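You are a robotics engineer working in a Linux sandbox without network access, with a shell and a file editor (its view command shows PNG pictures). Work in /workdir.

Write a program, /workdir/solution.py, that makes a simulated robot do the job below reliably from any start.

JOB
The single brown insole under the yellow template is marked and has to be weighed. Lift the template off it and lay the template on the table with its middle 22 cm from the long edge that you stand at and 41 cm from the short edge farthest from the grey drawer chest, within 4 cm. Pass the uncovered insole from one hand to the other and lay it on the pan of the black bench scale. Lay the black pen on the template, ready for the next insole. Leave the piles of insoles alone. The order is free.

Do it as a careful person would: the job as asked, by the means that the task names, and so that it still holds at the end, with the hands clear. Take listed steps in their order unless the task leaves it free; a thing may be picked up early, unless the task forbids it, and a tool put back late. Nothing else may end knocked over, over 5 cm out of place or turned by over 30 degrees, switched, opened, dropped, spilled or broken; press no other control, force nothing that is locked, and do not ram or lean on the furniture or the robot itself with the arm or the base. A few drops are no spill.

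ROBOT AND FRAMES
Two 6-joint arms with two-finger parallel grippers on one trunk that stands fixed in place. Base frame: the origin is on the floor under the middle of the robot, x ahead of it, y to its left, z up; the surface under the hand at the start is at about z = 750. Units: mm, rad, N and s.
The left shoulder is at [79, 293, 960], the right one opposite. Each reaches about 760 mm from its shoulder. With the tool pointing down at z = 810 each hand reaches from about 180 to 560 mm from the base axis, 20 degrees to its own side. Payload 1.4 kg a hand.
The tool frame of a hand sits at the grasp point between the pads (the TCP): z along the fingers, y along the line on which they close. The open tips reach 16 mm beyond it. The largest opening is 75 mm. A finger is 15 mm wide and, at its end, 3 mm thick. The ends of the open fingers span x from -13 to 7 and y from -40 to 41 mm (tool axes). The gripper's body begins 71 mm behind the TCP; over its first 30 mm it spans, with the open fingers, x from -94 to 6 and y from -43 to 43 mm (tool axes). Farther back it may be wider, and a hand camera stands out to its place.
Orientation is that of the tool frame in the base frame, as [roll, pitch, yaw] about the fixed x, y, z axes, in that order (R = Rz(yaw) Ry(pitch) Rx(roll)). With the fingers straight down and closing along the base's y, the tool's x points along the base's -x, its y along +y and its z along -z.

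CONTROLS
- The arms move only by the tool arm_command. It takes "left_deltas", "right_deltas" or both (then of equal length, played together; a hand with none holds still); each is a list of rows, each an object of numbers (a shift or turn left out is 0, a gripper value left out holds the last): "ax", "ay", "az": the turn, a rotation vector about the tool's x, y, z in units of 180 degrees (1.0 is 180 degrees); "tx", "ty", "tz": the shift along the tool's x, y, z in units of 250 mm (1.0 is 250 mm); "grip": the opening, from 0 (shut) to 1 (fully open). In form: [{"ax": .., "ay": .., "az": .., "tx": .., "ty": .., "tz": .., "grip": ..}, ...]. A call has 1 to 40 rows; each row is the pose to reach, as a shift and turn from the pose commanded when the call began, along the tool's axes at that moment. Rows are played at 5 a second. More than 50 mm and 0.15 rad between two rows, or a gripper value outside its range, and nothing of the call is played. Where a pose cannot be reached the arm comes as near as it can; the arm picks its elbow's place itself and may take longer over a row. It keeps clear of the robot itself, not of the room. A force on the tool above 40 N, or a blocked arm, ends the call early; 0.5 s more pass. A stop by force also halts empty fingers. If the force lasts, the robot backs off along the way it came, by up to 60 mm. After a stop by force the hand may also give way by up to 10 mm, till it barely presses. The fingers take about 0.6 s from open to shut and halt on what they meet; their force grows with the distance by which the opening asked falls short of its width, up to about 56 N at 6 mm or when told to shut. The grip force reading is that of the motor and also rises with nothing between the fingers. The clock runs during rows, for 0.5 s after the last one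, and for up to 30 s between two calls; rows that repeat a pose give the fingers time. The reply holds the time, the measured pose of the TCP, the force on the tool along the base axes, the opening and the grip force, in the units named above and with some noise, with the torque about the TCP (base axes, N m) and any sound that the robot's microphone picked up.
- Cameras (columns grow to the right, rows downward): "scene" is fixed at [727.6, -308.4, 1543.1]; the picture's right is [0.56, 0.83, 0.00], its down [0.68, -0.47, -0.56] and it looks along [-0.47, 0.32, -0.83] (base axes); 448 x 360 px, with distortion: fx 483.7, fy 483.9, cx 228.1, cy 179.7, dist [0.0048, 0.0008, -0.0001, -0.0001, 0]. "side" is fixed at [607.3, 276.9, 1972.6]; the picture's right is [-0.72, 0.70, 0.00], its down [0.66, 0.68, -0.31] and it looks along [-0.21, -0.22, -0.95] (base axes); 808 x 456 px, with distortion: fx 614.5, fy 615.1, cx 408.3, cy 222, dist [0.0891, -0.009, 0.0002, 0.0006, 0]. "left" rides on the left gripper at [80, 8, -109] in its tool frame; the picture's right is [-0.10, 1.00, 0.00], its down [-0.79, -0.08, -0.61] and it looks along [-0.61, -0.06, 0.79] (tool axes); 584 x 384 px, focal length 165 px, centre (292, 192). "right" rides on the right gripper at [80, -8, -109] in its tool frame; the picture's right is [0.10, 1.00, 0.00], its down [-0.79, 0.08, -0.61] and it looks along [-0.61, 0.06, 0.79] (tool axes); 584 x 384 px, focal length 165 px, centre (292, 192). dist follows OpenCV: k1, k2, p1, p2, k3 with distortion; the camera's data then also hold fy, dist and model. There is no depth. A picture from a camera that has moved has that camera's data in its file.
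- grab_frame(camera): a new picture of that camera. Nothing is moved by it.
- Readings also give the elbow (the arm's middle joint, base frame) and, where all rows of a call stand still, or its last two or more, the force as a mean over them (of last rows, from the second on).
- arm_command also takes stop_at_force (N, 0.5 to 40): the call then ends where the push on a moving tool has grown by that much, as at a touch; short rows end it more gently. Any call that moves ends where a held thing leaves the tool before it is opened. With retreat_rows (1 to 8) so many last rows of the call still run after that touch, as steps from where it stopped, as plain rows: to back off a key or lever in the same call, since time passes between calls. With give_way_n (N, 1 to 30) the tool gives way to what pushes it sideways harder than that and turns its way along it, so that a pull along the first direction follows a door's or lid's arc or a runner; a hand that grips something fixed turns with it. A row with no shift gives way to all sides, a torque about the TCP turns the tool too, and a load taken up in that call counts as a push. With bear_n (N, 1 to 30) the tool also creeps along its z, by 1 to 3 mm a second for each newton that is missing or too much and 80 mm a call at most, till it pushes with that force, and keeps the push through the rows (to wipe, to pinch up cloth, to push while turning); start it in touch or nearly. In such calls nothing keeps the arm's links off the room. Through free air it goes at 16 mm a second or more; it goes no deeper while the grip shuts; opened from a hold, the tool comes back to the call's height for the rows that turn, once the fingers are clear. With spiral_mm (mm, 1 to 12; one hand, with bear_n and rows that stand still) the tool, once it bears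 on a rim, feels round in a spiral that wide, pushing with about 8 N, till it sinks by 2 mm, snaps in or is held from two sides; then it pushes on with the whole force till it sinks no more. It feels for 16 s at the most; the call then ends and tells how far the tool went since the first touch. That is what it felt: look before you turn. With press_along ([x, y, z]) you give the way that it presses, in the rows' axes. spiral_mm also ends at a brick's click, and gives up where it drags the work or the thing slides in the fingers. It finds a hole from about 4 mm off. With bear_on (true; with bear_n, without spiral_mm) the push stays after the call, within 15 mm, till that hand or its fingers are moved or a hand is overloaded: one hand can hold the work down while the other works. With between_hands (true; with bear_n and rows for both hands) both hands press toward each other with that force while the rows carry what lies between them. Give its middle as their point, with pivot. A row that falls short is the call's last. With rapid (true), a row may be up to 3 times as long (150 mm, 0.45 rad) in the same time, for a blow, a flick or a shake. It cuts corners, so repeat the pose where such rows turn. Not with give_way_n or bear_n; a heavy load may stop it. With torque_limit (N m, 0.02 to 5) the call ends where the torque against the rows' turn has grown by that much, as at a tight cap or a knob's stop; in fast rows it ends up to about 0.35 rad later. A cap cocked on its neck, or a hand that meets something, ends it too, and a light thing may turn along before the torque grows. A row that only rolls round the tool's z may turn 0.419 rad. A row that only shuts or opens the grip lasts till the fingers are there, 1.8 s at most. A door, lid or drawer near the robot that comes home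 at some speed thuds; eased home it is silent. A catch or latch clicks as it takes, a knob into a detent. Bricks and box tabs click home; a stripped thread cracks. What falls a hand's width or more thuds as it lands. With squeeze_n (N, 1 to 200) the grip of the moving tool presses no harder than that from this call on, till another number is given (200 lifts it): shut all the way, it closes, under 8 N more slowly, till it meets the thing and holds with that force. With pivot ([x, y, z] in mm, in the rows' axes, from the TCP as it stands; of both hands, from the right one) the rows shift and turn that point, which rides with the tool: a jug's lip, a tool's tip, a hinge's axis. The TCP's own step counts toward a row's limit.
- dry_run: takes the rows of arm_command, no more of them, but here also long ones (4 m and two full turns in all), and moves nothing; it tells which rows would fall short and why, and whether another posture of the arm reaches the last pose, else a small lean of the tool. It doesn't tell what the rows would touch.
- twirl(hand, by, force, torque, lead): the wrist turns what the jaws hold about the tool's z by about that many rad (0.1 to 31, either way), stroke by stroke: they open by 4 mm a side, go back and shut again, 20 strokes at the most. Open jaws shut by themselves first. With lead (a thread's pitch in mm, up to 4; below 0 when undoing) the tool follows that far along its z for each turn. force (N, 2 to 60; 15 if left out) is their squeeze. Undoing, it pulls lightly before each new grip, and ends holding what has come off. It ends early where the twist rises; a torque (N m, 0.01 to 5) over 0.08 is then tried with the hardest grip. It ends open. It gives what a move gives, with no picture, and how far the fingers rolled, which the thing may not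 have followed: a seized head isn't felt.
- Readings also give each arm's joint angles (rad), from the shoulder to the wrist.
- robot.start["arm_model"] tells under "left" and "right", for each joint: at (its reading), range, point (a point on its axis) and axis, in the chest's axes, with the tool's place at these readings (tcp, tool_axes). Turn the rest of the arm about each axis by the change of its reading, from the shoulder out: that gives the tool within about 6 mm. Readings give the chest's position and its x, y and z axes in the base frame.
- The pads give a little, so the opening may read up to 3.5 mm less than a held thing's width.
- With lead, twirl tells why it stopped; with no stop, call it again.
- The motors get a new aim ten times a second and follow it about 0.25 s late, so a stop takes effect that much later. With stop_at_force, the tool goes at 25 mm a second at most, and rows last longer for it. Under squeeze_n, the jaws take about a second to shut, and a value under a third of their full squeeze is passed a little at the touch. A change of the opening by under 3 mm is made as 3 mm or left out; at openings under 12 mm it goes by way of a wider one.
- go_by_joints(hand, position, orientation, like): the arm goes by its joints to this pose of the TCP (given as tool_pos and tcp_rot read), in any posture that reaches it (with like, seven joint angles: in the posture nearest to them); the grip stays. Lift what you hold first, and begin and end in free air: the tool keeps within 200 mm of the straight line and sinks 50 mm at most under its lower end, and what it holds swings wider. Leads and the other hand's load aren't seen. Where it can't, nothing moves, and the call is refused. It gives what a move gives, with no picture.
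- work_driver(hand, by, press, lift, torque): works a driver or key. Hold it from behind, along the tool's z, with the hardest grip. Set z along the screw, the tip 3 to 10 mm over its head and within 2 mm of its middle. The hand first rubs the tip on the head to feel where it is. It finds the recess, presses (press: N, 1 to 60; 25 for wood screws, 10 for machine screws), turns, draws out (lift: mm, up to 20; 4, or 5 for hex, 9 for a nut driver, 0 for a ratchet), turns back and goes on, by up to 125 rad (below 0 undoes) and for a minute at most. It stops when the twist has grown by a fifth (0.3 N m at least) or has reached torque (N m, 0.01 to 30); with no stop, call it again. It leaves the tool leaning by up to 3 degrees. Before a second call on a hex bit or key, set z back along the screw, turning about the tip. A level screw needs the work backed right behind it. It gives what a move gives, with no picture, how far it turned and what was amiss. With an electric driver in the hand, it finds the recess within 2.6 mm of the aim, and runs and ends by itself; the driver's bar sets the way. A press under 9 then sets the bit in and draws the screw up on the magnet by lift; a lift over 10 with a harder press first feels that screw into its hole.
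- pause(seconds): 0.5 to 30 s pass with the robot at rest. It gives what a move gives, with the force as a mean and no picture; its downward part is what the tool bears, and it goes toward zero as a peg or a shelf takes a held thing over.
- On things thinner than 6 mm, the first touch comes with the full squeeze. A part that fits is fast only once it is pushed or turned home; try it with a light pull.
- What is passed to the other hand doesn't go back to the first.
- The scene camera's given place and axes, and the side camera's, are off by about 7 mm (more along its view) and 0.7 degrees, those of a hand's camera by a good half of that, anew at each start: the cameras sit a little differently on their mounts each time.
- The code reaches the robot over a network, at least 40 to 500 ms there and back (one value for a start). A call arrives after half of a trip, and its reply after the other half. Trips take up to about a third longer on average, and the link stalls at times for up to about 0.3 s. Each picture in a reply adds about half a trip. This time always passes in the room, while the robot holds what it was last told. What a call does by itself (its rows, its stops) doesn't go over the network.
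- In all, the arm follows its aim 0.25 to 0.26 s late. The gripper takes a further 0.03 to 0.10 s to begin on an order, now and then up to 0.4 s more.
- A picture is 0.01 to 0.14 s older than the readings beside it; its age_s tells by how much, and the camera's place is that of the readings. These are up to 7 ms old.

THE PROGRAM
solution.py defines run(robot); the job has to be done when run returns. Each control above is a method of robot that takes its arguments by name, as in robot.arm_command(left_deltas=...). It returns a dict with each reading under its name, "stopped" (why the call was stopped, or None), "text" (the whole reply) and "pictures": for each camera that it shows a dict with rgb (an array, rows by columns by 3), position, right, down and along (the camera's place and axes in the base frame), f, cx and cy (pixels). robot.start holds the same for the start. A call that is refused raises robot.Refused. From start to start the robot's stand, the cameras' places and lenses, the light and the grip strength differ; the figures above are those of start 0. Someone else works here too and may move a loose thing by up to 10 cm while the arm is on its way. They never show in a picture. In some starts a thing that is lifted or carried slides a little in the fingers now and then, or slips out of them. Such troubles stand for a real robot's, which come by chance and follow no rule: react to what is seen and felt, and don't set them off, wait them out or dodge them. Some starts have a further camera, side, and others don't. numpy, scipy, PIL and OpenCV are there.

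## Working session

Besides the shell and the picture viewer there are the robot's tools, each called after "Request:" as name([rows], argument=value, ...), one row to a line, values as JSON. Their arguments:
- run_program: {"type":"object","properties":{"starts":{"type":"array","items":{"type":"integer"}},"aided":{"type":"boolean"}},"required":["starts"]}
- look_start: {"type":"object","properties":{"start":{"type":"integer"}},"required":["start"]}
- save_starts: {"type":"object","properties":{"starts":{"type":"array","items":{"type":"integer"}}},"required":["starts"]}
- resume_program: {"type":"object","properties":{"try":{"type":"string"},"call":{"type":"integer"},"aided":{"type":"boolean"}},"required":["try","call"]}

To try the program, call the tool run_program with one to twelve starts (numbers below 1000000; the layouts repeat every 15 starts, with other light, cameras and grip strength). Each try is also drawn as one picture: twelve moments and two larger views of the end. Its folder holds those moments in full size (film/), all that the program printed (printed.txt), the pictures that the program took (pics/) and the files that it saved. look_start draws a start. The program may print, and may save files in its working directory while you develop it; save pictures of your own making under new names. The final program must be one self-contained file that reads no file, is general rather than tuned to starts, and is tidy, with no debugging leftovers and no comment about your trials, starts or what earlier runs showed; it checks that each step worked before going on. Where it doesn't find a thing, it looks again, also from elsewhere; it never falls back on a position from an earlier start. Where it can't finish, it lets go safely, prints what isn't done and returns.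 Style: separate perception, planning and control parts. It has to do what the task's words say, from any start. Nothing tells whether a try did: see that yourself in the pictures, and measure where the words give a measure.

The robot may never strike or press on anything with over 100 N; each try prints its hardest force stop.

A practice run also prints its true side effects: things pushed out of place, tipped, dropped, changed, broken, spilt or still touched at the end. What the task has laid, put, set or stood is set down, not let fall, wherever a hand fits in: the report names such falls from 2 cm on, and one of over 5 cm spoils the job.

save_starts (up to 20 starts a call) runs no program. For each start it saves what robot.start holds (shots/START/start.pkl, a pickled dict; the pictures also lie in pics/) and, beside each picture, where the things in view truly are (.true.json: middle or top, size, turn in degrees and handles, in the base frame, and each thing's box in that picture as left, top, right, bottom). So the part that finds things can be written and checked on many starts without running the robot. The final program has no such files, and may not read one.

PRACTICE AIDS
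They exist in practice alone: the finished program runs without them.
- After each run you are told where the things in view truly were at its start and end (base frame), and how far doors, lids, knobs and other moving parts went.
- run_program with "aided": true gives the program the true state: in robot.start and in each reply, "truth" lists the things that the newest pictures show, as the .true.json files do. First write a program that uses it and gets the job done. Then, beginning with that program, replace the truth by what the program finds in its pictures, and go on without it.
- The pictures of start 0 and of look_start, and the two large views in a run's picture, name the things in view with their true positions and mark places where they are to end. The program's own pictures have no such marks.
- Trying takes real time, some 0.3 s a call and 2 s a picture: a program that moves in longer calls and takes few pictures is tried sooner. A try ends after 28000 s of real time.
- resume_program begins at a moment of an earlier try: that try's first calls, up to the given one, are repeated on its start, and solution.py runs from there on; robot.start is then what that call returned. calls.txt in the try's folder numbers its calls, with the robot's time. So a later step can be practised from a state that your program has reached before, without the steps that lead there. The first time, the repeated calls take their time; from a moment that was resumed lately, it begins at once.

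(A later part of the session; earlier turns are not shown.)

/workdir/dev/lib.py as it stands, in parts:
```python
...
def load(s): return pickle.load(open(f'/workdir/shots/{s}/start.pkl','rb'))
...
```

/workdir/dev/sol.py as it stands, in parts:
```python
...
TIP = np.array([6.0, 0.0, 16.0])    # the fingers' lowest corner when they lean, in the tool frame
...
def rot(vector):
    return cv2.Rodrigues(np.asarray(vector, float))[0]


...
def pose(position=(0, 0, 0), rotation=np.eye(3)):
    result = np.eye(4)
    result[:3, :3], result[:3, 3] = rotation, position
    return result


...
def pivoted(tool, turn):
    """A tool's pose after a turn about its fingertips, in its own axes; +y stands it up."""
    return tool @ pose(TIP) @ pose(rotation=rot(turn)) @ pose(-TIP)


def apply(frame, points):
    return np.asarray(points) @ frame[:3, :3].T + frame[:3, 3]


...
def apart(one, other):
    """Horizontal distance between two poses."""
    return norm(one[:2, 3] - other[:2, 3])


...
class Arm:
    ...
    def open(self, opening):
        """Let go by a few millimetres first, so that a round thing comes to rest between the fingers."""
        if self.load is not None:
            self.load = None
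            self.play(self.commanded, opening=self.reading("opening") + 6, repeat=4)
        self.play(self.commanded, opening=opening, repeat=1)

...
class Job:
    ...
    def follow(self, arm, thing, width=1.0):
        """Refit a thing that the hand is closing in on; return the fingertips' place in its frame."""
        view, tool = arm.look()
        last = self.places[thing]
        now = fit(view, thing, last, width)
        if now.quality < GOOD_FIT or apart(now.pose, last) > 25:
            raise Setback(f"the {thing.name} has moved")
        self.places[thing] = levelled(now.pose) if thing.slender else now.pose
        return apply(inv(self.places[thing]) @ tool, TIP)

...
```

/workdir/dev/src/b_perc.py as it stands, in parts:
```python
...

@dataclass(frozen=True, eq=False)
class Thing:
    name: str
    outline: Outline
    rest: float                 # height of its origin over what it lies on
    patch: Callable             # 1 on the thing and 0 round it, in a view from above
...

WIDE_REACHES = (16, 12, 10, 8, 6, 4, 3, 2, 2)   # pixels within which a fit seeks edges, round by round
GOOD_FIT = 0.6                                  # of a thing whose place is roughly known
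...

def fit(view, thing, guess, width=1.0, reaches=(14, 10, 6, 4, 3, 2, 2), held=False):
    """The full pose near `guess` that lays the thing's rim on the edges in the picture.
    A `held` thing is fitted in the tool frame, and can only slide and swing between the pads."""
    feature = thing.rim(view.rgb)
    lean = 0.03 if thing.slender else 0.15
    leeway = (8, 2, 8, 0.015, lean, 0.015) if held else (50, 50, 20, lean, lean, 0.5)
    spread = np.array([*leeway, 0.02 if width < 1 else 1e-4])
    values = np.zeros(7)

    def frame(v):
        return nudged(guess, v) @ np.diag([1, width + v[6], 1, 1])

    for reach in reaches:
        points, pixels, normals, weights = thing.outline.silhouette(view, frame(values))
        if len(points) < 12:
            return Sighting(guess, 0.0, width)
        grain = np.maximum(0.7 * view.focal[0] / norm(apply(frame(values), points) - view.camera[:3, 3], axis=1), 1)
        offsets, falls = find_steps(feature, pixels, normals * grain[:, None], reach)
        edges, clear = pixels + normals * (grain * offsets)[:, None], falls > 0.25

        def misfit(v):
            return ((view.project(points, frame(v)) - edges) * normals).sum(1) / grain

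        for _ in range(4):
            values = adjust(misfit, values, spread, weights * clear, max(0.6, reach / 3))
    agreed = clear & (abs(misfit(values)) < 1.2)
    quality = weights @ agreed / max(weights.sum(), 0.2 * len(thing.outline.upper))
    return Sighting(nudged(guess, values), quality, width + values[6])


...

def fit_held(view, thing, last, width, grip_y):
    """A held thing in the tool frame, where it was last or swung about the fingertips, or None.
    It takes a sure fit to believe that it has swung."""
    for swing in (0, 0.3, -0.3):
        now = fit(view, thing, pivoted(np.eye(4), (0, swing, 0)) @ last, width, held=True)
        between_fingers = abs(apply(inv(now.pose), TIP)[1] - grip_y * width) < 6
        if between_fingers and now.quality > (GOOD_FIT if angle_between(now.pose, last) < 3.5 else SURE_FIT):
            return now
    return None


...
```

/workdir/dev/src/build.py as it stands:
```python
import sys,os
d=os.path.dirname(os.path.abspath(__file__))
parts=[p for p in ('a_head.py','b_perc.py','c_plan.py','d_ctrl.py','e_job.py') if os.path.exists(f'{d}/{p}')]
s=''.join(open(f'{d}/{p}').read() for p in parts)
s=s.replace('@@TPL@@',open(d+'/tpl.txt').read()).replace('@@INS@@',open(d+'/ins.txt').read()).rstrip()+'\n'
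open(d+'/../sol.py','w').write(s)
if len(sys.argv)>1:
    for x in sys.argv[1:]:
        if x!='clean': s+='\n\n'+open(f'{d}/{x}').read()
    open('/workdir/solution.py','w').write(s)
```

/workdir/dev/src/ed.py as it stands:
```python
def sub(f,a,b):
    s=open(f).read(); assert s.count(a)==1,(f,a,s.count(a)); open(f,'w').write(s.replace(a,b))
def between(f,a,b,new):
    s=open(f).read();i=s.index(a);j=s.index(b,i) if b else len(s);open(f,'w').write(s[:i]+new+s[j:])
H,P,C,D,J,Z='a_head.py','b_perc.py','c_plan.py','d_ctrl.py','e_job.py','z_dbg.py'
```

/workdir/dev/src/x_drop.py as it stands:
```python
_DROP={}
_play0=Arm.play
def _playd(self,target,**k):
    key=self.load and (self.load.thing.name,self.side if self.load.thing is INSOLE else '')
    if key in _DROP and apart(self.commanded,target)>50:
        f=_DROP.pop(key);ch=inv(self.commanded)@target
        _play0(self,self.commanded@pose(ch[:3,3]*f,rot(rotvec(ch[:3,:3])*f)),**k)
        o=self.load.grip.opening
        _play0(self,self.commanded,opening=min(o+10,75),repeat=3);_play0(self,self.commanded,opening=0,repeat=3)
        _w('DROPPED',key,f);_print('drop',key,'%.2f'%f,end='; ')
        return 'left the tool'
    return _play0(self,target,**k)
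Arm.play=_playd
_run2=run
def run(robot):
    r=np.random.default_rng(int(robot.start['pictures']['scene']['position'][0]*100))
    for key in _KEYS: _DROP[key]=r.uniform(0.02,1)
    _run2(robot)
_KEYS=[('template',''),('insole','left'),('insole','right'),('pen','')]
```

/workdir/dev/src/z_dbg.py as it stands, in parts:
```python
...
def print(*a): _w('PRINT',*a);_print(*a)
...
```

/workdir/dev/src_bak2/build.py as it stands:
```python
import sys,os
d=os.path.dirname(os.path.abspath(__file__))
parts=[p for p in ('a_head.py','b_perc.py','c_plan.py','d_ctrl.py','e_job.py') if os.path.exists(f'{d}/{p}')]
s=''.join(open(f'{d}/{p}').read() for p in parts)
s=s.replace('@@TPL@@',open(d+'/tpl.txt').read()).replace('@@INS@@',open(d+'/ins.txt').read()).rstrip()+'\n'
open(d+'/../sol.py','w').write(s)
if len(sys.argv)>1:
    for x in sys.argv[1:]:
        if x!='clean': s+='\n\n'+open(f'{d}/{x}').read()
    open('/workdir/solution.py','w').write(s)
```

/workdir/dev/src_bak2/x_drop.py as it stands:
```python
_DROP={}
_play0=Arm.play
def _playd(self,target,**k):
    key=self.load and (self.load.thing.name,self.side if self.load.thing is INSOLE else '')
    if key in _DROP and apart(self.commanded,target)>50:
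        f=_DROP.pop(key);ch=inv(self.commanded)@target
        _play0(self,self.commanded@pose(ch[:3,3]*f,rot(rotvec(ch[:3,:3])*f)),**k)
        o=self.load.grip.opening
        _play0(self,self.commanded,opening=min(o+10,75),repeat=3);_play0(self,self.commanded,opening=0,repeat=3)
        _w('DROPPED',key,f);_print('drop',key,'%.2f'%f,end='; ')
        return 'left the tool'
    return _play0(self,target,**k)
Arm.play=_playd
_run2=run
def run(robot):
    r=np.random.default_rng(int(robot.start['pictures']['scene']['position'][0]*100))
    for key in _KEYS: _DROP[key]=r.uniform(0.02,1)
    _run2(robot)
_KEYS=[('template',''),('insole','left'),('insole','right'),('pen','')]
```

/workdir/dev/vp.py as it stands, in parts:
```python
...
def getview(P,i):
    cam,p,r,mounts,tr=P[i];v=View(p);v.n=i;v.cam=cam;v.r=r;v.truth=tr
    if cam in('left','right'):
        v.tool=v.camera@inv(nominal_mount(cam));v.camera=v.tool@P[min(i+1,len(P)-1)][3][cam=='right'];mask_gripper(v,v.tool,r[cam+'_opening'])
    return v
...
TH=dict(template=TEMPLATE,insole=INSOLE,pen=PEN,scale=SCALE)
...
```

Request:
run_program(starts=[2002,2012,2003,2005,2010,2011], aided=true)

```text
start 2002: the program ran to its end; ended at 449 s after 444 calls; force stops 0; side effects: none; picture: runs/039_start2002/film.png
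truly, at the start (base frame, mm): left marking template middle [607.0, 205.0, 759.0], turned -45.0 degrees; table marking spot top [587.0, 21.0, 750.0], turned -135.0 degrees; right insole middle [616.0, 206.0, 756.0], turned -45.0 degrees; bench scale pan top [487.0, -119.0, 768.0], turned -135.0 degrees; pen middle [412.0, 95.0, 755.0], turned -108.0 degrees; bench scale tare button middle [374.0, -84.0, 769.0], slid to -0.0 (shut 0.0, open 2.0); bench scale middle [474.0, -106.0, 759.0], turned -135.0 degrees; marked left insole middle [379.0, -373.0, 805.0], turned 136.0 degrees; marked left insole middle [379.0, -383.0, 818.0], turned 132.0 degrees; marked left insole middle [381.0, -389.0, 824.0], turned 131.0 degrees; marked left insole middle [385.0, -386.0, 812.0], turned 132.0 degrees; marked left insole middle [389.0, -376.0, 793.0], turned 136.0 degrees; marked left insole middle [391.0, -381.0, 799.0], turned 135.0 degrees; marked left insole middle [395.0, -361.0, 768.0], turned 137.0 degrees; marked left insole middle [398.0, -380.0, 787.0], turned 138.0 degrees; marked left insole middle [400.0, -376.0, 775.0], turned 136.0 degrees
truly, at the end (base frame, mm): left marking template middle [584.0, 56.0, 755.0], turned -46.0 degrees; table marking spot top [587.0, 21.0, 750.0], turned -135.0 degrees; right insole middle [491.0, -122.0, 773.0], turned -135.0 degrees; bench scale pan top [487.0, -119.0, 768.0], turned -135.0 degrees; pen middle [604.0, 39.0, 764.0], turned -45.0 degrees; marked left insole middle [381.0, -389.0, 824.0], turned 131.0 degrees; marked left insole middle [379.0, -383.0, 818.0], turned 132.0 degrees; marked left insole middle [385.0, -386.0, 812.0], turned 132.0 degrees; marked left insole middle [379.0, -373.0, 805.0],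 turned 136.0 degrees; marked left insole middle [391.0, -381.0, 799.0], turned 135.0 degrees; marked left insole middle [389.0, -376.0, 793.0], turned 136.0 degrees; marked left insole middle [398.0, -380.0, 787.0], turned 138.0 degrees; marked left insole middle [406.0, -379.0, 781.0], turned 138.0 degrees; marked left insole middle [400.0, -376.0, 775.0], turned 136.0 degrees; marked left insole middle [395.0, -361.0, 768.0], turned 137.0 degrees; marked left insole middle [406.0, -370.0, 761.0], turned 142.0 degrees
truly, parts that move: bench scale tare button slides from 0 (shut) to 2 (open) mm: -0 at the start, -0 to -0 on the way, -0 at the end
drop ('template', '') 0.41; Setback in laying the template at its place on the table: the template slipped out of the left hand.
drop ('insole', 'left') 0.76; Setback in passing the insole from hand to hand onto the scale: the insole slipped out of the left hand.
Setback in passing the insole from hand to hand onto the scale: the insole has moved.
drop ('insole', 'right') 0.74; Setback in passing the insole from hand to hand onto the scale: the insole slipped out of the right hand.
drop ('pen', '') 1.00; Setback in laying the pen on the template: the pen slipped out of the left hand.
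Done: laying the template at its place on the table
Done: passing the insole from hand to hand onto the scale
Done: laying the pen on the template

start 2012: the program ran to its end; ended at 408 s after 359 calls; force stops 0; side effects: pen was let fall 4 cm into its place; picture: runs/039_start2012/film.png
truly, at the start (base frame, mm): left marking template middle [607.0, 63.0, 759.0], turned -45.0 degrees; table marking spot top [587.0, -120.0, 750.0], turned -135.0 degrees; right insole middle [616.0, 64.0, 756.0], turned -45.0 degrees; bench scale pan top [487.0, -260.0, 768.0], turned -135.0 degrees; pen middle [412.0, -47.0, 755.0], turned -108.0 degrees; bench scale tare button middle [374.0, -225.0, 769.0], slid to -0.0 (shut 0.0, open 2.0); bench scale middle [474.0, -247.0, 759.0], turned -135.0 degrees; marked left insole middle [379.0, -514.0, 805.0], turned 136.0 degrees; marked left insole middle [379.0, -524.0, 818.0], turned 132.0 degrees; marked left insole middle [381.0, -531.0, 824.0], turned 131.0 degrees; marked left insole middle [385.0, -528.0, 812.0], turned 132.0 degrees; marked left insole middle [389.0, -517.0, 793.0], turned 136.0 degrees; marked left insole middle [391.0, -522.0, 799.0], turned 135.0 degrees; marked left insole middle [395.0, -502.0, 768.0], turned 137.0 degrees; marked left insole middle [398.0, -521.0, 787.0], turned 138.0 degrees; marked left insole middle [400.0, -517.0, 775.0], turned 136.0 degrees
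truly, at the end (base frame, mm): left marking template middle [584.0, -89.0, 755.0], turned -45.0 degrees; table marking spot top [587.0, -120.0, 750.0], turned -135.0 degrees; right insole middle [479.0, -256.0, 773.0], turned -137.0 degrees; bench scale pan top [487.0, -260.0, 768.0], turned -135.0 degrees; pen middle [465.0, -63.0, 764.0], turned -89.0 degrees; marked left insole middle [381.0, -531.0, 824.0], turned 131.0 degrees; marked left insole middle [379.0, -524.0, 818.0], turned 132.0 degrees; marked left insole middle [379.0, -514.0, 805.0], turned 136.0 degrees; marked left insole middle [385.0, -528.0, 812.0], turned 132.0 degrees; marked left insole middle [391.0, -522.0, 799.0], turned 135.0 degrees; marked left insole middle [389.0, -517.0, 793.0], turned 136.0 degrees; marked left insole middle [398.0, -521.0, 787.0], turned 138.0 degrees; marked left insole middle [395.0, -502.0, 768.0], turned 137.0 degrees; marked left insole middle [406.0, -520.0, 781.0], turned 138.0 degrees; marked left insole middle [400.0, -517.0, 775.0], turned 136.0 degrees; marked left insole middle [406.0, -512.0, 761.0], turned 142.0 degrees
truly, parts that move: bench scale tare button slides from 0 (shut) to 2 (open) mm: -0 at the start, -0 to -0 on the way, -0 at the end
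drop ('template', '') 0.18; Setback in laying the template at its place on the table: the template slipped out of the left hand.
drop ('insole', 'left') 0.83; Setback in passing the insole from hand to hand onto the scale: the insole slipped out of the left hand.
drop ('insole', 'right') 0.38; Setback in passing the insole from hand to hand onto the scale: the insole slipped out of the right hand.
drop ('pen', '') 0.25; Setback in laying the pen on the template: the pen slipped out of the left hand.
Setback in laying the pen on the template: the pen has moved.
Setback in laying the pen on the template: the pen has moved.
Setback in laying the pen on the template: the pen has moved.
Setback in laying the pen on the template: the pen has moved.
Setback in laying the pen on the template: the pen has moved.
Setback in laying the pen on the template: the pen has moved.
Setback in laying the pen on the template: the pen has moved.
Done: laying the template at its place on the table
Done: passing the insole from hand to hand onto the scale
NOT done: laying the pen on the template

start 2003: the program ran to its end; ended at 407 s after 417 calls; force stops 0; side effects: none; picture: runs/039_start2003/film.png
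truly, at the start (base frame, mm): left marking template middle [608.0, 63.0, 759.0], turned -45.0 degrees; table marking spot top [587.0, -120.0, 750.0], turned -135.0 degrees; right insole middle [616.0, 64.0, 756.0], turned -45.0 degrees; bench scale pan top [486.0, -260.0, 768.0], turned -135.0 degrees; pen middle [412.0, -47.0, 755.0], turned -108.0 degrees; bench scale tare button middle [374.0, -226.0, 769.0], slid to -0.0 (shut 0.0, open 2.0); bench scale middle [474.0, -247.0, 759.0], turned -135.0 degrees; marked left insole middle [379.0, -514.0, 805.0], turned 136.0 degrees; marked left insole middle [379.0, -524.0, 818.0], turned 132.0 degrees; marked left insole middle [394.0, -502.0, 768.0], turned 137.0 degrees; marked left insole middle [381.0, -531.0, 824.0], turned 131.0 degrees; marked left insole middle [389.0, -517.0, 793.0], turned 136.0 degrees; marked left insole middle [385.0, -528.0, 812.0], turned 132.0 degrees; marked left insole middle [391.0, -522.0, 799.0], turned 135.0 degrees; marked left insole middle [398.0, -521.0, 787.0], turned 138.0 degrees; marked left insole middle [400.0, -517.0, 775.0], turned 136.0 degrees
truly, at the end (base frame, mm): left marking template middle [574.0, -88.0, 755.0], turned -42.0 degrees; table marking spot top [587.0, -120.0, 750.0], turned -135.0 degrees; right insole middle [490.0, -264.0, 773.0], turned -135.0 degrees; bench scale pan top [486.0, -260.0, 768.0], turned -135.0 degrees; pen middle [591.0, -106.0, 764.0], turned -42.0 degrees; marked left insole middle [379.0, -524.0, 818.0], turned 132.0 degrees; marked left insole middle [381.0, -531.0, 824.0], turned 131.0 degrees; marked left insole middle [379.0, -514.0, 805.0], turned 136.0 degrees; marked left insole middle [385.0, -528.0,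 812.0], turned 132.0 degrees; marked left insole middle [391.0, -522.0, 799.0], turned 135.0 degrees; marked left insole middle [389.0, -517.0, 793.0], turned 136.0 degrees; marked left insole middle [398.0, -521.0, 787.0], turned 138.0 degrees; marked left insole middle [394.0, -502.0, 768.0], turned 137.0 degrees; marked left insole middle [406.0, -520.0, 781.0], turned 138.0 degrees; marked left insole middle [400.0, -517.0, 775.0], turned 136.0 degrees; bench scale tare button middle [374.0, -226.0, 769.0], slid to -0.0 (shut 0.0, open 2.0)
truly, parts that move: bench scale tare button slides from 0 (shut) to 2 (open) mm: -0 at the start, -0 to -0 on the way, -0 at the end
drop ('template', '') 0.11; Setback in laying the template at its place on the table: the template slipped out of the left hand.
drop ('insole', 'left') 0.04; Setback in passing the insole from hand to hand onto the scale: the insole slipped out of the left hand.
Setback in passing the insole from hand to hand onto the scale: the insole has moved.
drop ('insole', 'right') 0.21; Setback in passing the insole from hand to hand onto the scale: the insole slipped out of the right hand.
drop ('pen', '') 0.92; Setback in laying the pen on the template: the pen slipped out of the left hand.
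Done: laying the template at its place on the table
Done: passing the insole from hand to hand onto the scale
Done: laying the pen on the template

start 2005: the program ran to its end; ended at 403 s after 341 calls; force stops 0; side effects: none; picture: runs/039_start2005/film.png
truly, at the start (base frame, mm): left marking template middle [572.0, 98.0, 759.0], turned -45.0 degrees; table marking spot top [552.0, -85.0, 750.0], turned -135.0 degrees; right insole middle [580.0, 99.0, 756.0], turned -45.0 degrees; bench scale pan top [451.0, -225.0, 768.0], turned -135.0 degrees; pen middle [376.0, -11.0, 755.0], turned -108.0 degrees; bench scale tare button middle [339.0, -190.0, 769.0], slid to -0.0 (shut 0.0, open 2.0); bench scale middle [438.0, -212.0, 759.0], turned -135.0 degrees; marked left insole middle [344.0, -479.0, 805.0], turned 136.0 degrees; marked left insole middle [344.0, -489.0, 818.0], turned 132.0 degrees; marked left insole middle [346.0, -495.0, 824.0], turned 131.0 degrees; marked left insole middle [349.0, -492.0, 812.0], turned 132.0 degrees; marked left insole middle [354.0, -482.0, 793.0], turned 136.0 degrees; marked left insole middle [356.0, -487.0, 799.0], turned 135.0 degrees; marked left insole middle [359.0, -467.0, 768.0], turned 137.0 degrees; marked left insole middle [362.0, -486.0, 787.0], turned 138.0 degrees; marked left insole middle [370.0, -485.0, 781.0], turned 138.0 degrees
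truly, at the end (base frame, mm): left marking template middle [548.0, -53.0, 755.0], turned -47.0 degrees; table marking spot top [552.0, -85.0, 750.0], turned -135.0 degrees; right insole middle [455.0, -228.0, 773.0], turned -134.0 degrees; bench scale pan top [451.0, -225.0, 768.0], turned -135.0 degrees; pen middle [562.0, -63.0, 764.0], turned -46.0 degrees; marked left insole middle [346.0, -495.0, 824.0], turned 131.0 degrees; marked left insole middle [344.0, -489.0, 818.0], turned 132.0 degrees; marked left insole middle [344.0, -479.0, 805.0], turned 136.0 degrees; marked left insole middle [349.0, -492.0, 812.0], turned 132.0 degrees; marked left insole middle [356.0, -487.0, 799.0], turned 135.0 degrees; marked left insole middle [354.0, -482.0, 793.0], turned 136.0 degrees; marked left insole middle [362.0, -486.0, 787.0], turned 138.0 degrees; marked left insole middle [370.0, -485.0, 781.0], turned 138.0 degrees; marked left insole middle [359.0, -467.0, 768.0], turned 137.0 degrees; marked left insole middle [365.0, -482.0, 775.0], turned 136.0 degrees; marked left insole middle [371.0, -476.0, 761.0], turned 142.0 degrees
truly, parts that move: bench scale tare button slides from 0 (shut) to 2 (open) mm: -0 at the start, -0 to -0 on the way, -0 at the end
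drop ('template', '') 0.29; Setback in laying the template at its place on the table: the template slipped out of the left hand.
drop ('insole', 'right') 0.26; Setback in passing the insole from hand to hand onto the scale: the insole slipped out of the right hand.
drop ('pen', '') 0.92; Setback in laying the pen on the template: the pen slipped out of the left hand.
Done: laying the template at its place on the table
Done: passing the insole from hand to hand onto the scale
Done: laying the pen on the template

start 2010: the program ran to its end; ended at 329 s after 326 calls; force stops 0; side effects: none; picture: runs/039_start2010/film.png
truly, at the start (base frame, mm): left marking template middle [501.0, 98.0, 759.0], turned -45.0 degrees; table marking spot top [481.0, -85.0, 750.0], turned -135.0 degrees; right insole middle [510.0, 99.0, 756.0], turned -45.0 degrees; bench scale pan top [380.0, -225.0, 768.0], turned -135.0 degrees; pen middle [305.0, -11.0, 755.0], turned -108.0 degrees; bench scale middle [368.0, -212.0, 759.0], turned -135.0 degrees; bench scale tare button middle [268.0, -190.0, 769.0], slid to -0.0 (shut 0.0, open 2.0); paper slip middle [541.0, -272.0, 751.0], its own corners [[532.0, -228.0, 750.0], [497.0, -264.0, 750.0], [549.0, -316.0, 750.0], [585.0, -281.0, 750.0]], 100% lying open; wedge insole middle [636.0, -194.0, 812.0], turned -147.0 degrees; wedge insole middle [643.0, -206.0, 835.0], turned -148.0 degrees; wedge insole middle [645.0, -217.0, 842.0], turned -148.0 degrees; wedge insole middle [642.0, -209.0, 828.0], turned -145.0 degrees; wedge insole middle [642.0, -198.0, 820.0], turned -146.0 degrees; wedge insole middle [632.0, -182.0, 790.0], turned -145.0 degrees; wedge insole middle [638.0, -186.0, 797.0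], turned -146.0 degrees; wedge insole middle [640.0, -194.0, 805.0], turned -143.0 degrees
truly, at the end (base frame, mm): left marking template middle [476.0, -45.0, 755.0], turned -43.0 degrees; table marking spot top [481.0, -85.0, 750.0], turned -135.0 degrees; right insole middle [373.0, -230.0, 773.0], turned -134.0 degrees; bench scale pan top [380.0, -225.0, 768.0], turned -135.0 degrees; pen middle [493.0, -60.0, 764.0], turned -42.0 degrees; marked left insole middle [275.0, -495.0, 824.0], turned 131.0 degrees; marked left insole middle [273.0, -489.0, 818.0], turned 132.0 degrees; marked left insole middle [279.0, -492.0, 812.0], turned 132.0 degrees; marked left insole middle [273.0, -479.0, 805.0], turned 136.0 degrees; marked left insole middle [285.0, -487.0, 799.0], turned 135.0 degrees; marked left insole middle [283.0, -482.0, 793.0], turned 136.0 degrees; marked left insole middle [292.0, -486.0, 787.0], turned 138.0 degrees; marked left insole middle [300.0, -485.0, 781.0], turned 138.0 degrees; marked left insole middle [294.0, -482.0, 775.0], turned 136.0 degrees; marked left insole middle [288.0, -467.0, 768.0], turned 137.0 degrees; marked left insole middle [300.0, -476.0, 761.0], turned 142.0 degrees
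truly, parts that move: bench scale tare button slides from 0 (shut) to 2 (open) mm: -0 at the start, -0 to -0 on the way, -0 at the end
drop ('template', '') 0.09; Setback in laying the template at its place on the table: the template slipped out of the left hand.
drop ('insole', 'right') 0.81; Setback in passing the insole from hand to hand onto the scale: the insole slipped out of the right hand.
drop ('pen', '') 0.91; Setback in laying the pen on the template: the pen slipped out of the left hand.
Done: laying the template at its place on the table
Done: passing the insole from hand to hand onto the scale
Done: laying the pen on the template

start 2011: the program ran to its end; ended at 333 s after 344 calls; force stops 0; side effects: right insole was let fall 3 cm into its place; picture: runs/039_start2011/film.png
truly, at the start (base frame, mm): left marking template middle [607.0, 205.0, 759.0], turned -45.0 degrees; table marking spot top [587.0, 21.0, 750.0], turned -135.0 degrees; right insole middle [616.0, 206.0, 756.0], turned -45.0 degrees; bench scale pan top [487.0, -119.0, 768.0], turned -135.0 degrees; pen middle [412.0, 95.0, 755.0], turned -108.0 degrees; bench scale tare button middle [374.0, -84.0, 769.0], slid to -0.0 (shut 0.0, open 2.0); bench scale middle [474.0, -106.0, 759.0], turned -135.0 degrees; marked left insole middle [379.0, -373.0, 805.0], turned 136.0 degrees; marked left insole middle [379.0, -383.0, 818.0], turned 132.0 degrees; marked left insole middle [381.0, -389.0, 824.0], turned 131.0 degrees; marked left insole middle [385.0, -386.0, 812.0], turned 132.0 degrees; marked left insole middle [389.0, -376.0, 793.0], turned 136.0 degrees; marked left insole middle [391.0, -381.0, 799.0], turned 135.0 degrees; marked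 left insole middle [395.0, -361.0, 768.0], turned 137.0 degrees; marked left insole middle [398.0, -380.0, 787.0], turned 138.0 degrees; marked left insole middle [400.0, -376.0, 775.0], turned 136.0 degrees
truly, at the end (base frame, mm): left marking template middle [581.0, 55.0, 755.0], turned -47.0 degrees; table marking spot top [587.0, 21.0, 750.0], turned -135.0 degrees; right insole middle [483.0, 100.0, 767.0], turned -99.0 degrees; bench scale pan top [487.0, -119.0, 768.0], turned -135.0 degrees; pen middle [600.0, 38.0, 764.0], turned -46.0 degrees; marked left insole middle [381.0, -389.0, 824.0], turned 131.0 degrees; marked left insole middle [379.0, -383.0, 818.0], turned 132.0 degrees; marked left insole middle [385.0, -386.0, 812.0], turned 132.0 degrees; marked left insole middle [379.0, -373.0, 805.0], turned 136.0 degrees; marked left insole middle [391.0, -381.0, 799.0], turned 135.0 degrees; marked left insole middle [389.0, -376.0, 793.0], turned 136.0 degrees; marked left insole middle [398.0, -380.0, 787.0], turned 138.0 degrees; marked left insole middle [406.0, -379.0, 781.0], turned 138.0 degrees; marked left insole middle [400.0, -376.0, 775.0], turned 136.0 degrees; marked left insole middle [395.0, -361.0, 768.0], turned 137.0 degrees; marked left insole middle [406.0, -370.0, 761.0], turned 142.0 degrees
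truly, parts that move: bench scale tare button slides from 0 (shut) to 2 (open) mm: -0 at the start, -0 to -0 on the way, -0 at the end
drop ('template', '') 0.91; Setback in laying the template at its place on the table: the template slipped out of the left hand.
drop ('insole', 'left') 0.98; Setback in passing the insole from hand to hand onto the scale: the insole slipped out of the left hand.
Setback in passing the insole from hand to hand onto the scale: the insole has moved.
Setback in passing the insole from hand to hand onto the scale: the insole has moved.
Setback in passing the insole from hand to hand onto the scale: the insole has moved.
Setback in passing the insole from hand to hand onto the scale: the insole has moved.
Setback in passing the insole from hand to hand onto the scale: the insole has moved.
Setback in passing the insole from hand to hand onto the scale: the insole has moved.
Setback in passing the insole from hand to hand onto the scale: the insole has moved.
drop ('pen', '') 0.06; Setback in laying the pen on the template: the pen slipped out of the left hand.
Done: laying the template at its place on the table
NOT done: passing the insole from hand to hand onto the scale
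Done: laying the pen on the template
```

```bash
cd /workdir/dev; grep -v " mv \|mount" ../runs/039_start2012/trace.txt | awk '/DROPPED \(.pen/{f=1} f' | head -42 | cut -c1-140; echo; grep -v " mv \|mount" ../runs/039_start2011/trace.txt | awk '/DROPPED \(.insole/{f=1} f' | head -50 | cut -c1-140
```

```text
 330.0 DROPPED ('pen', '') 0.2509586947017548
 331.7 PRINT Setback in laying the pen on the template: the pen slipped out of the left hand.
 331.7 == recover
 334.5 == pick
 336.2   search 64 pen 0.47 [460.2 -66.4] -90; 0.41 [462.2  25.6] 87;
 336.2   fit 64 pen 0.77 w1.00 [462.4 -65.3 752.5] [  0.    0.5 -87.4]
 337.9   search 65 pen 0.46 [462.4 -65.3] -90; 0.42 [458.4  24.7] 93;
 337.9   fit 65 pen 0.79 w1.00 [463.  -64.9 754.1] [  0.    0.4 -87.7]
 337.9 plan left -18 0.0 44 [ 600.1 -105.7  759.5] [  0.    0.  -43.5]
 337.9 == lift
 343.8   fit 66 pen 0.57 w1.00 [460.5 -79.3 752.8] [  0.1   0.1 -92.9]
 343.8 PRINT Setback in laying the pen on the template: the pen has moved.
 343.8 == recover
 346.7 == pick
 348.2   search 67 pen 0.46 [459.  -68.9] -90; 0.43 [463.   25.1] 87;
 348.2   fit 67 pen 0.79 w1.00 [461.3 -67.8 751.7] [  0.    0.5 -87.8]
 348.2 plan left -18 0.0 44 [ 600.1 -105.7  759.5] [  0.    0.  -43.5]
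 348.2 == lift
 350.2   fit 68 pen 0.57 w1.00 [459.4 -83.3 751.1] [  0.1  -0.5 -93.4]
 350.2 PRINT Setback in laying the pen on the template: the pen has moved.
 350.2 == recover
 353.4 == pick
 354.9   search 69 pen 0.48 [459.3 -67.8] -90; 0.42 [457.3  22.2] 93;
 354.9   fit 69 pen 0.79 w1.00 [461.3 -68.2 751.8] [  0.    0.5 -87.9]
 354.9 plan left -18 0.0 44 [ 600.1 -105.7  759.5] [  0.    0.  -43.5]
 354.9 == lift
 359.4   fit 70 pen 0.56 w1.00 [459.8 -79.8 753.8] [  0.1  -0.1 -93.1]
 359.4 PRINT Setback in laying the pen on the template: the pen has moved.
 359.4 == recover
 362.3 == pick
 363.8   search 71 pen 0.49 [459.3 -68.2] -90; 0.41 [461.3  23.8] 87;
 363.8   fit 71 pen 0.80 w1.00 [460.7 -68.6 750.9] [  0.    0.6 -88. ]
 363.8 plan left -18 0.0 44 [ 600.1 -105.7  759.5] [  0.    0.  -43.5]
 363.8 == lift
 368.2   fit 72 pen 0.57 w1.00 [459.3 -79.7 753.8] [  0.1   0.1 -93.1]
 368.2 PRINT Setback in laying the pen on the template: the pen has moved.
 368.2 == recover
 371.2 == pick
 372.7   search 73 pen 0.48 [460.7 -68.6] -90; 0.43 [462.7  23.4] 87;
 372.7   fit 73 pen 0.78 w1.00 [461.4 -67.7 753.4] [  0.    0.4 -87.8]
 372.7 plan left -18 0.0 44 [ 600.1 -105.7  759.5] [  0.    0.  -43.5]
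 372.7 == lift

 148.4 DROPPED ('insole', 'left') 0.9800794009819698
 150.0 PRINT Setback in passing the insole from hand to hand onto the scale: the insole slipped out of the left hand.
 150.0 == recover
 152.6 == pick_insole
 155.0   search 35 insole 0.55 [490. 120.] -99; 0.42 [762. 268.] -36;
 155.0   fit 35 insole 0.98 w1.00 [484.2 100.1 766.7] [ -2.3  -5.8 -98.3]
 158.0   search 36 insole 0.66 [478.2 100.1] -99; 0.53 [468.2  50.1] -99; 0.44 [488.2 150.1] -102;
 158.0   fit 36 insole 0.98 w1.00 [480.  100.2 765.9] [ -3.8  -6.2 -98.5]
 158.0 plan left -80 0.0 42 [480.  100.2 765.9] [  0.    0.  -98.5]
 158.0 crowd 0.00 0.00 0
 158.0 crowd 0.05 0.00 0
 158.0 == lift
 159.9   fit 37 insole 0.91 w1.00 [482.2 100.  766.9] [ -4.7  -6.5 -98.1]
 159.9  follow insole [-81.5  -5.2  41. ]
 160.9   fit 38 insole 0.76 w1.00 [483.8 100.  766.7] [ -5.5  -6.5 -97.6]
 160.9  follow insole [-81.2  -3.2  15.4]
 165.3   fit 39 insole 0.47 w1.00 [483.8  96.8 779.9] [ -6.3 -13.5 -98.1]
 165.3 PRINT Setback in passing the insole from hand to hand onto the scale: the insole has moved.
 165.3 == recover
 168.1 == pick_insole
 169.7   search 40 insole 0.66 [481.8 100. ] -99; 0.51 [471.8  50. ] -99; 0.44 [491.8 150. ] -102;
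 169.7   fit 40 insole 0.99 w1.00 [483.3 100.6 766.9] [ -3.4  -6.  -98.4]
 169.7 plan left -80 0.0 42 [483.3 100.6 766.9] [  0.    0.  -98.4]
 169.7 crowd 0.00 0.00 0
 169.7 crowd 0.05 0.00 0
 169.7 == lift
 172.5   fit 41 insole 0.90 w1.00 [482.9 100.5 766.8] [ -4.9  -6.4 -97.9]
 172.5  follow insole [-80.6   0.2  40.5]
 173.5   fit 42 insole 0.76 w1.00 [483.5  99.3 766.6] [ -5.8  -6.5 -97.6]
 173.5  follow insole [-82.1  -2.1  15.6]
 176.1   fit 43 insole 0.41 w1.00 [483.2  96.  780.4] [ -6.5 -13.7 -97.8]
 176.1 PRINT Setback in passing the insole from hand to hand onto the scale: the insole has moved.
 176.1 == recover
 179.1 == pick_insole
 180.7   search 44 insole 0.65 [481.5  99.3] -99; 0.51 [469.5  49.3] -99; 0.44 [489.5 149.3] -102;
 180.7   fit 44 insole 0.99 w1.00 [481.9 100.5 766.6] [ -4.3  -6.1 -98.3]
 180.7 plan left -80 0.0 42 [481.9 100.5 766.6] [  0.    0.  -98.3]
 180.7 crowd 0.00 0.00 0
 180.7 crowd 0.03 0.00 0
 180.7 == lift
 182.6   fit 45 insole 0.93 w1.00 [482.4 100.1 767. ] [ -4.7  -6.4 -98.1]
 182.6  follow insole [-81.   -3.7  40.3]
 184.6   fit 46 insole 0.79 w1.00 [484.1 100.2 767.1] [ -5.9  -6.7 -97.4]
 184.6  follow insole [-80.2  -2.   15.8]
 185.6   fit 47 insole 0.50 w1.00 [485.8 100.9 780.7] [ -4.6 -13.8 -96.7]
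 185.6 PRINT Setback in passing the insole from hand to hand onto the scale: the insole has moved.
 185.6 == recover
 188.6 == pick_insole
 190.2   search 48 insole 0.66 [480.1 100.2] -99; 0.52 [470.1  50.2] -99; 0.44 [490.1 150.2] -102;
 190.2   fit 48 insole 0.99 w1.00 [481.6 100.4 766. ] [ -4.3  -6.2 -98.3]
```

```bash
cd /workdir/dev; python3 vp.py 039_start2012 3 0.66 0 0 584 384 64 65 66; cp out/t.png out/a.png; python3 vp.py 039_start2011 3 0.66 0 0 584 384 36 38 39; python3 -c "
import cv2,numpy as np
cv2.imwrite('out/t.png',np.vstack([cv2.imread('out/a.png'),cv2.imread('out/t.png')]))"; python3 vp.py 039_start2012 2 2 200 0 400 200 65 66; cp out/t.png out/b.png;  python3 vp.py 039_start2011 2 2 200 50 400 250 38 39; python3 -c "
import cv2,numpy as np
cv2.imwrite('out/t2.png',np.vstack([cv2.imread('out/b.png'),cv2.imread('out/t.png')]))"
```

```text
(no output)
```

View /workdir/dev/out/t2.png

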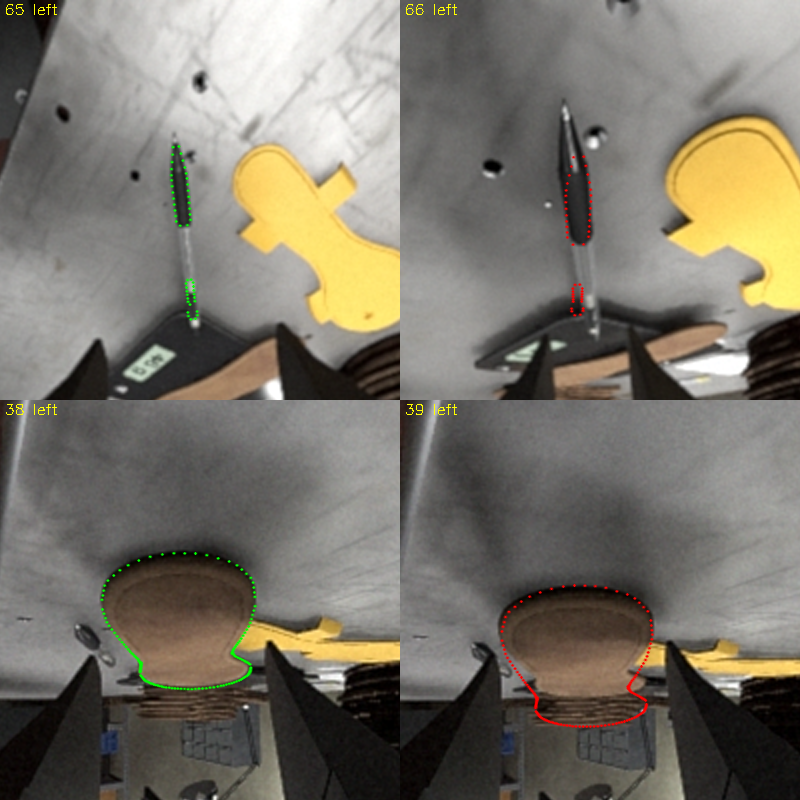

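```bash
cd /workdir/dev/src; cat > /tmp/e.py <<'E'
from ed import *
sub(P,'''def fit_held(view, thing, last, width, grip_y):''','''def refit(view, thing, last, width=1.0, held=False):
    """The best fit near the last pose. A wide reach may catch on things behind, so a narrow one is
    tried as well; a slender thing may have one end propped up."""
    fits = [fit(view, thing, last, width, reaches, held) for reaches in (REACHES, NARROW_REACHES)]
    if thing.slender and not held and max(one.quality for one in fits) < 0.7:
        fits += [fit(view, thing, last @ pose([0, 0, 9], rot([0, pitch, 0]))) for pitch in (0.12, -0.12)]
    return max(fits, key=lambda one: one.quality)


def fit_held(view, thing, last, width, grip_y):''')
sub(P,"now = fit(view, thing, pivoted(np.eye(4), (0, swing, 0)) @ last, width, held=True)","now = refit(view, thing, pivoted(np.eye(4), (0, swing, 0)) @ last, width, held=True)")
sub(P,"reaches=(14, 10, 6, 4, 3, 2, 2), held=False","reaches=REACHES, held=False")
between(P,"WIDE_REACHES = ","\n\n\n@dataclass\nclass Sighting",'''REACHES = (14, 10, 6, 4, 3, 2, 2)       # pixels within which a fit seeks edges, round by round
WIDE_REACHES = (16, 12, 10, 8, 6, 4, 3, 2, 2)
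NARROW_REACHES = (5, 4, 3, 2, 2)
GOOD_FIT = 0.6                          # of a thing whose place is roughly known
SURE_FIT = 0.82''')
sub(J,'''        now = fit(view, thing, last, width)
        if now.quality < GOOD_FIT or apart(now.pose, last) > 25:
''','''        now = refit(view, thing, last, width)
        lenience = 0.05 * np.clip(self.tries[thing] - 2, 0, 3)      # it may lie awkwardly after a fall
        if now.quality < GOOD_FIT - lenience or apart(now.pose, last) > 25:
''')
E
PYTHONPATH=. python3 /tmp/e.py; python3 build.py; sed -n '/^REACHES/,/^class Sighting/p' b_perc.py; cd ..; cat > t38.py <<'E'
import sys,glob,re,pickle,numpy as np
from vp import *
from multiprocessing import Pool
np.set_printoptions(precision=1,suppress=True)
def do(d):
    L,P=pickle.load(open(d+'/log.pkl','rb'))
    T=[l for l in open(d+'/trace.txt').read().split('\n') if ' mv ' not in l];o=[];N=0
    for i,l in enumerate(T):
        if ' follow ' in l or 'has moved' in l:
            if 'fit' not in T[i-1]: continue
            N+=1
            n=int(T[i-1].split()[2]);f=[x for x in L if x[1]==n][-1]
            v=getview(P,n);v.camera=f[3];th=TH[f[2]];w=f[7]
            if w>.99: w=1.
            b=refit(v,th,f[4],w)
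            tip=lambda M:apply(inv(M)@v.tool,TIP)
            if norm(tip(f[5])-tip(b.pose))>4 or 'has moved' in l:
                o.append('%s %d %s %s q%.2f -> %.2f tip %s -> %s %s'%(d.split('/')[-1],n,v.cam,f[2],f[6],b.quality,tip(f[5]),tip(b.pose),'MOVED' if 'has moved' in l else ''))
    return N,o
ds=[d for r in sys.argv[1:] for d in sorted(glob.glob(f'/workdir/runs/{r}_start*'))]
with Pool(8) as p: R=p.map(do,ds)
print(sum(r[0] for r in R))
for r in R:
    for x in r[1]: print(x)
E
python3 t38.py 034 037 038 039; python3 t35.py 033 034 037 038 | cut -c1-90
```

```text
REACHES = (14, 10, 6, 4, 3, 2, 2)       # pixels within which a fit seeks edges, round by round
WIDE_REACHES = (16, 12, 10, 8, 6, 4, 3, 2, 2)
NARROW_REACHES = (5, 4, 3, 2, 2)
GOOD_FIT = 0.6                          # of a thing whose place is roughly known
SURE_FIT = 0.82


@dataclass
class Sighting:
644
034_start123 28 right insole q0.77 -> 0.82 tip [ 8.2 -6.2 40.7] -> [13.2 -5.9 44. ] 
034_start125 30 right insole q0.55 -> 0.76 tip [ 1.6 -9.8 36.6] -> [12.8 -8.3 44.3] MOVED
034_start125 40 right insole q0.72 -> 0.77 tip [ 3.9 -8.1 38. ] -> [10.9 -7.5 43.4] 
038_start1005 15 left insole q1.00 -> 1.00 tip [-99.7 -34.6  33.1] -> [-99.7 -34.6  33.1] MOVED
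038_start1007 17 left insole q0.14 -> 0.14 tip [-101.8  -31.9   50. ] -> [-101.8  -31.9   50. ] MOVED
039_start2002 43 right insole q0.59 -> 0.72 tip [10.7 -2.  42.5] -> [18.1 -3.4 45.6] MOVED
039_start2003 32 left insole q0.31 -> 0.31 tip [-116.2  -51.2   33. ] -> [-116.2  -51.2   33. ] MOVED
039_start2011 39 left insole q0.47 -> 0.71 tip [-85.7  -1.1   2.3] -> [-82.4  -1.2   4.6] MOVED
039_start2011 43 left insole q0.41 -> 0.70 tip [-84.8  -1.3   3.3] -> [-80.7  -1.2   5.7] MOVED
039_start2011 47 left insole q0.50 -> 0.69 tip [-82.   -2.1   3.3] -> [-80.8  -2.2   6.9] MOVED
039_start2011 51 left insole q0.52 -> 0.66 tip [-82.5  -3.3   3.7] -> [-80.   -3.6   6. ] MOVED
039_start2011 55 left insole q0.46 -> 0.66 tip [-81.1  -4.2   0.9] -> [-79.   -4.3   3.9] MOVED
039_start2011 59 left insole q0.47 -> 0.69 tip [-85.9  -3.    4.8] -> [-83.   -3.1   7. ] MOVED
039_start2011 63 left insole q0.51 -> 0.67 tip [-83.   -1.    4.5] -> [-80.9  -1.4   7.2] MOVED
039_start2011 76 left pen q0.68 -> 0.78 tip [-4.5 -1.  -2.8] -> [-0.6 -2.2 -6. ] 
039_start2012 66 left pen q0.57 -> 0.73 tip [-32.3   1.2  48.6] -> [-15.1   0.   44.3] MOVED
039_start2012 68 left pen q0.57 -> 0.69 tip [-32.7   1.9  46.6] -> [-13.1   0.9  37.6] MOVED
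039_start2012 70 left pen q0.56 -> 0.71 tip [-29.6  -1.2  43.9] -> [-10.9  -2.8  36.8] MOVED
039_start2012 72 left pen q0.57 -> 0.70 tip [-28.2  -0.7  43.8] -> [-7.9 -2.1 33.8] MOVED
039_start2012 74 left pen q0.56 -> 0.75 tip [-29.9   0.3  44.2] -> [-9.1 -1.2 34.2] MOVED
039_start2012 76 left pen q0.60 -> 0.68 tip [-33.2  -0.4  43.4] -> [-16.   -1.3  38.8] MOVED
039_start2012 78 left pen q0.53 -> 0.73 tip [-31.6  -0.3  48.8] -> [-11.6  -1.7  40.5] MOVED
template 65 none 0 dq 0.000
insoleH 88 none 4 dq -0.013
    034_start123 25 insole oldq 0.99 new 0.95 change 7 dev 1 tipz -3 vs -3
    034_start125 36 insole oldq 0.94 new 0.92 change 7 dev 1 tipz -1 vs -1
    034_start125 37 insole oldq 0.77 new 0.00 change 0 dev 12 tipz -1 vs -12
    034_start125 38 insole oldq 0.71 new 0.00 change 0 dev 17 tipz -1 vs -12
    037_start0 21 insole oldq 0.95 new 0.94 change 8 dev 5 tipz -3 vs -3
    038_start1006 22 insole oldq 0.66 new 0.00 change 0 dev 4 tipz -1 vs -2
    038_start1007 26 insole oldq 0.79 new 0.00 change 0 dev 7 tipz -3 vs -6
insole 75 none 5 dq 0.005
    033_start1088 30 insole oldq 0.73 new 0.81 change 1 dev 7 tipz -6 vs -10
    033_start120 30 insole oldq 0.65 new 0.75 change 1 dev 11 tipz -5 vs -4
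    033_start121 31 insole oldq 0.69 new 0.77 change 1 dev 9 tipz -7 vs -7
    033_start122 32 insole oldq 0.67 new 0.78 change 3 dev 11 tipz -2 vs -2
    034_start124 30 insole oldq 0.66 new 0.81 change 1 dev 6 tipz -8 vs -8
    034_start127 44 insole oldq 0.69 new 0.74 change 1 dev 6 tipz -5 vs -6
    034_start128 32 insole oldq 0.72 new 0.80 change 2 dev 7 tipz -8 vs -13
    034_start128 34 insole oldq 0.78 new 0.81 change 2 dev 8 tipz -8 vs -13
    034_start133 33 insole oldq 0.67 new 0.78 change 2 dev 6 tipz -8 vs -8
    037_start0 29 insole oldq 0.67 new 0.75 change 2 dev 8 tipz -5 vs -4
    037_start1 31 insole oldq 0.78 new 0.71 change 1 dev 7 tipz -5 vs -5
    037_start1088 31 insole oldq 0.76 new 0.78 change 1 dev 6 tipz -8 vs -8
    037_start122 32 insole oldq 0.76 new 0.00 change 0 dev 9 tipz -6 vs -12
    037_start122 34 insole oldq 0.87 new 0.00 change 0 dev 8 tipz -6 vs -9
    037_start2 34 insole oldq 0.72 new 0.66 change 1 dev 6 tipz -6 vs -9
    038_start1006 29 insole oldq 0.63 new 0.83 change 1 dev 9 tipz -7 vs -6
    038_start1007 37 insole oldq 0.83 new 0.00 change 0 dev 8 tipz -7 vs -6
    038_start1022 30 insole oldq 0.74 new 0.00 change 0 dev 6 tipz -9 vs -15
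    038_start1022 32 insole oldq 0.80 new 0.00 change 0 dev 9 tipz -9 vs -9
    038_start1037 32 insole oldq 0.62 new 0.77 change 2 dev 9 tipz -4 vs -4
pen 68 none 5 dq 0.000
    034_start128 44 pen oldq 0.54 new 0.00 change 0 dev 4 tipz -6 vs -6
    037_start122 44 pen oldq 0.39 new 0.00 change 0 dev 4 tipz -2 vs -2
    037_start122 45 pen oldq 0.58 new 0.00 change 0 dev 3 tipz -2 vs -2
    037_start2 44 pen oldq 0.33 new 0.00 change 0 dev 0 tipz -7 vs -7
    037_start2 45 pen oldq 0.55 new 0.00 change 0 dev 14 tipz -7 vs -7
```

```bash
cd /workdir/dev/src; python3 build.py z_dbg.py x_drop.py
```

```text
(no output)
```

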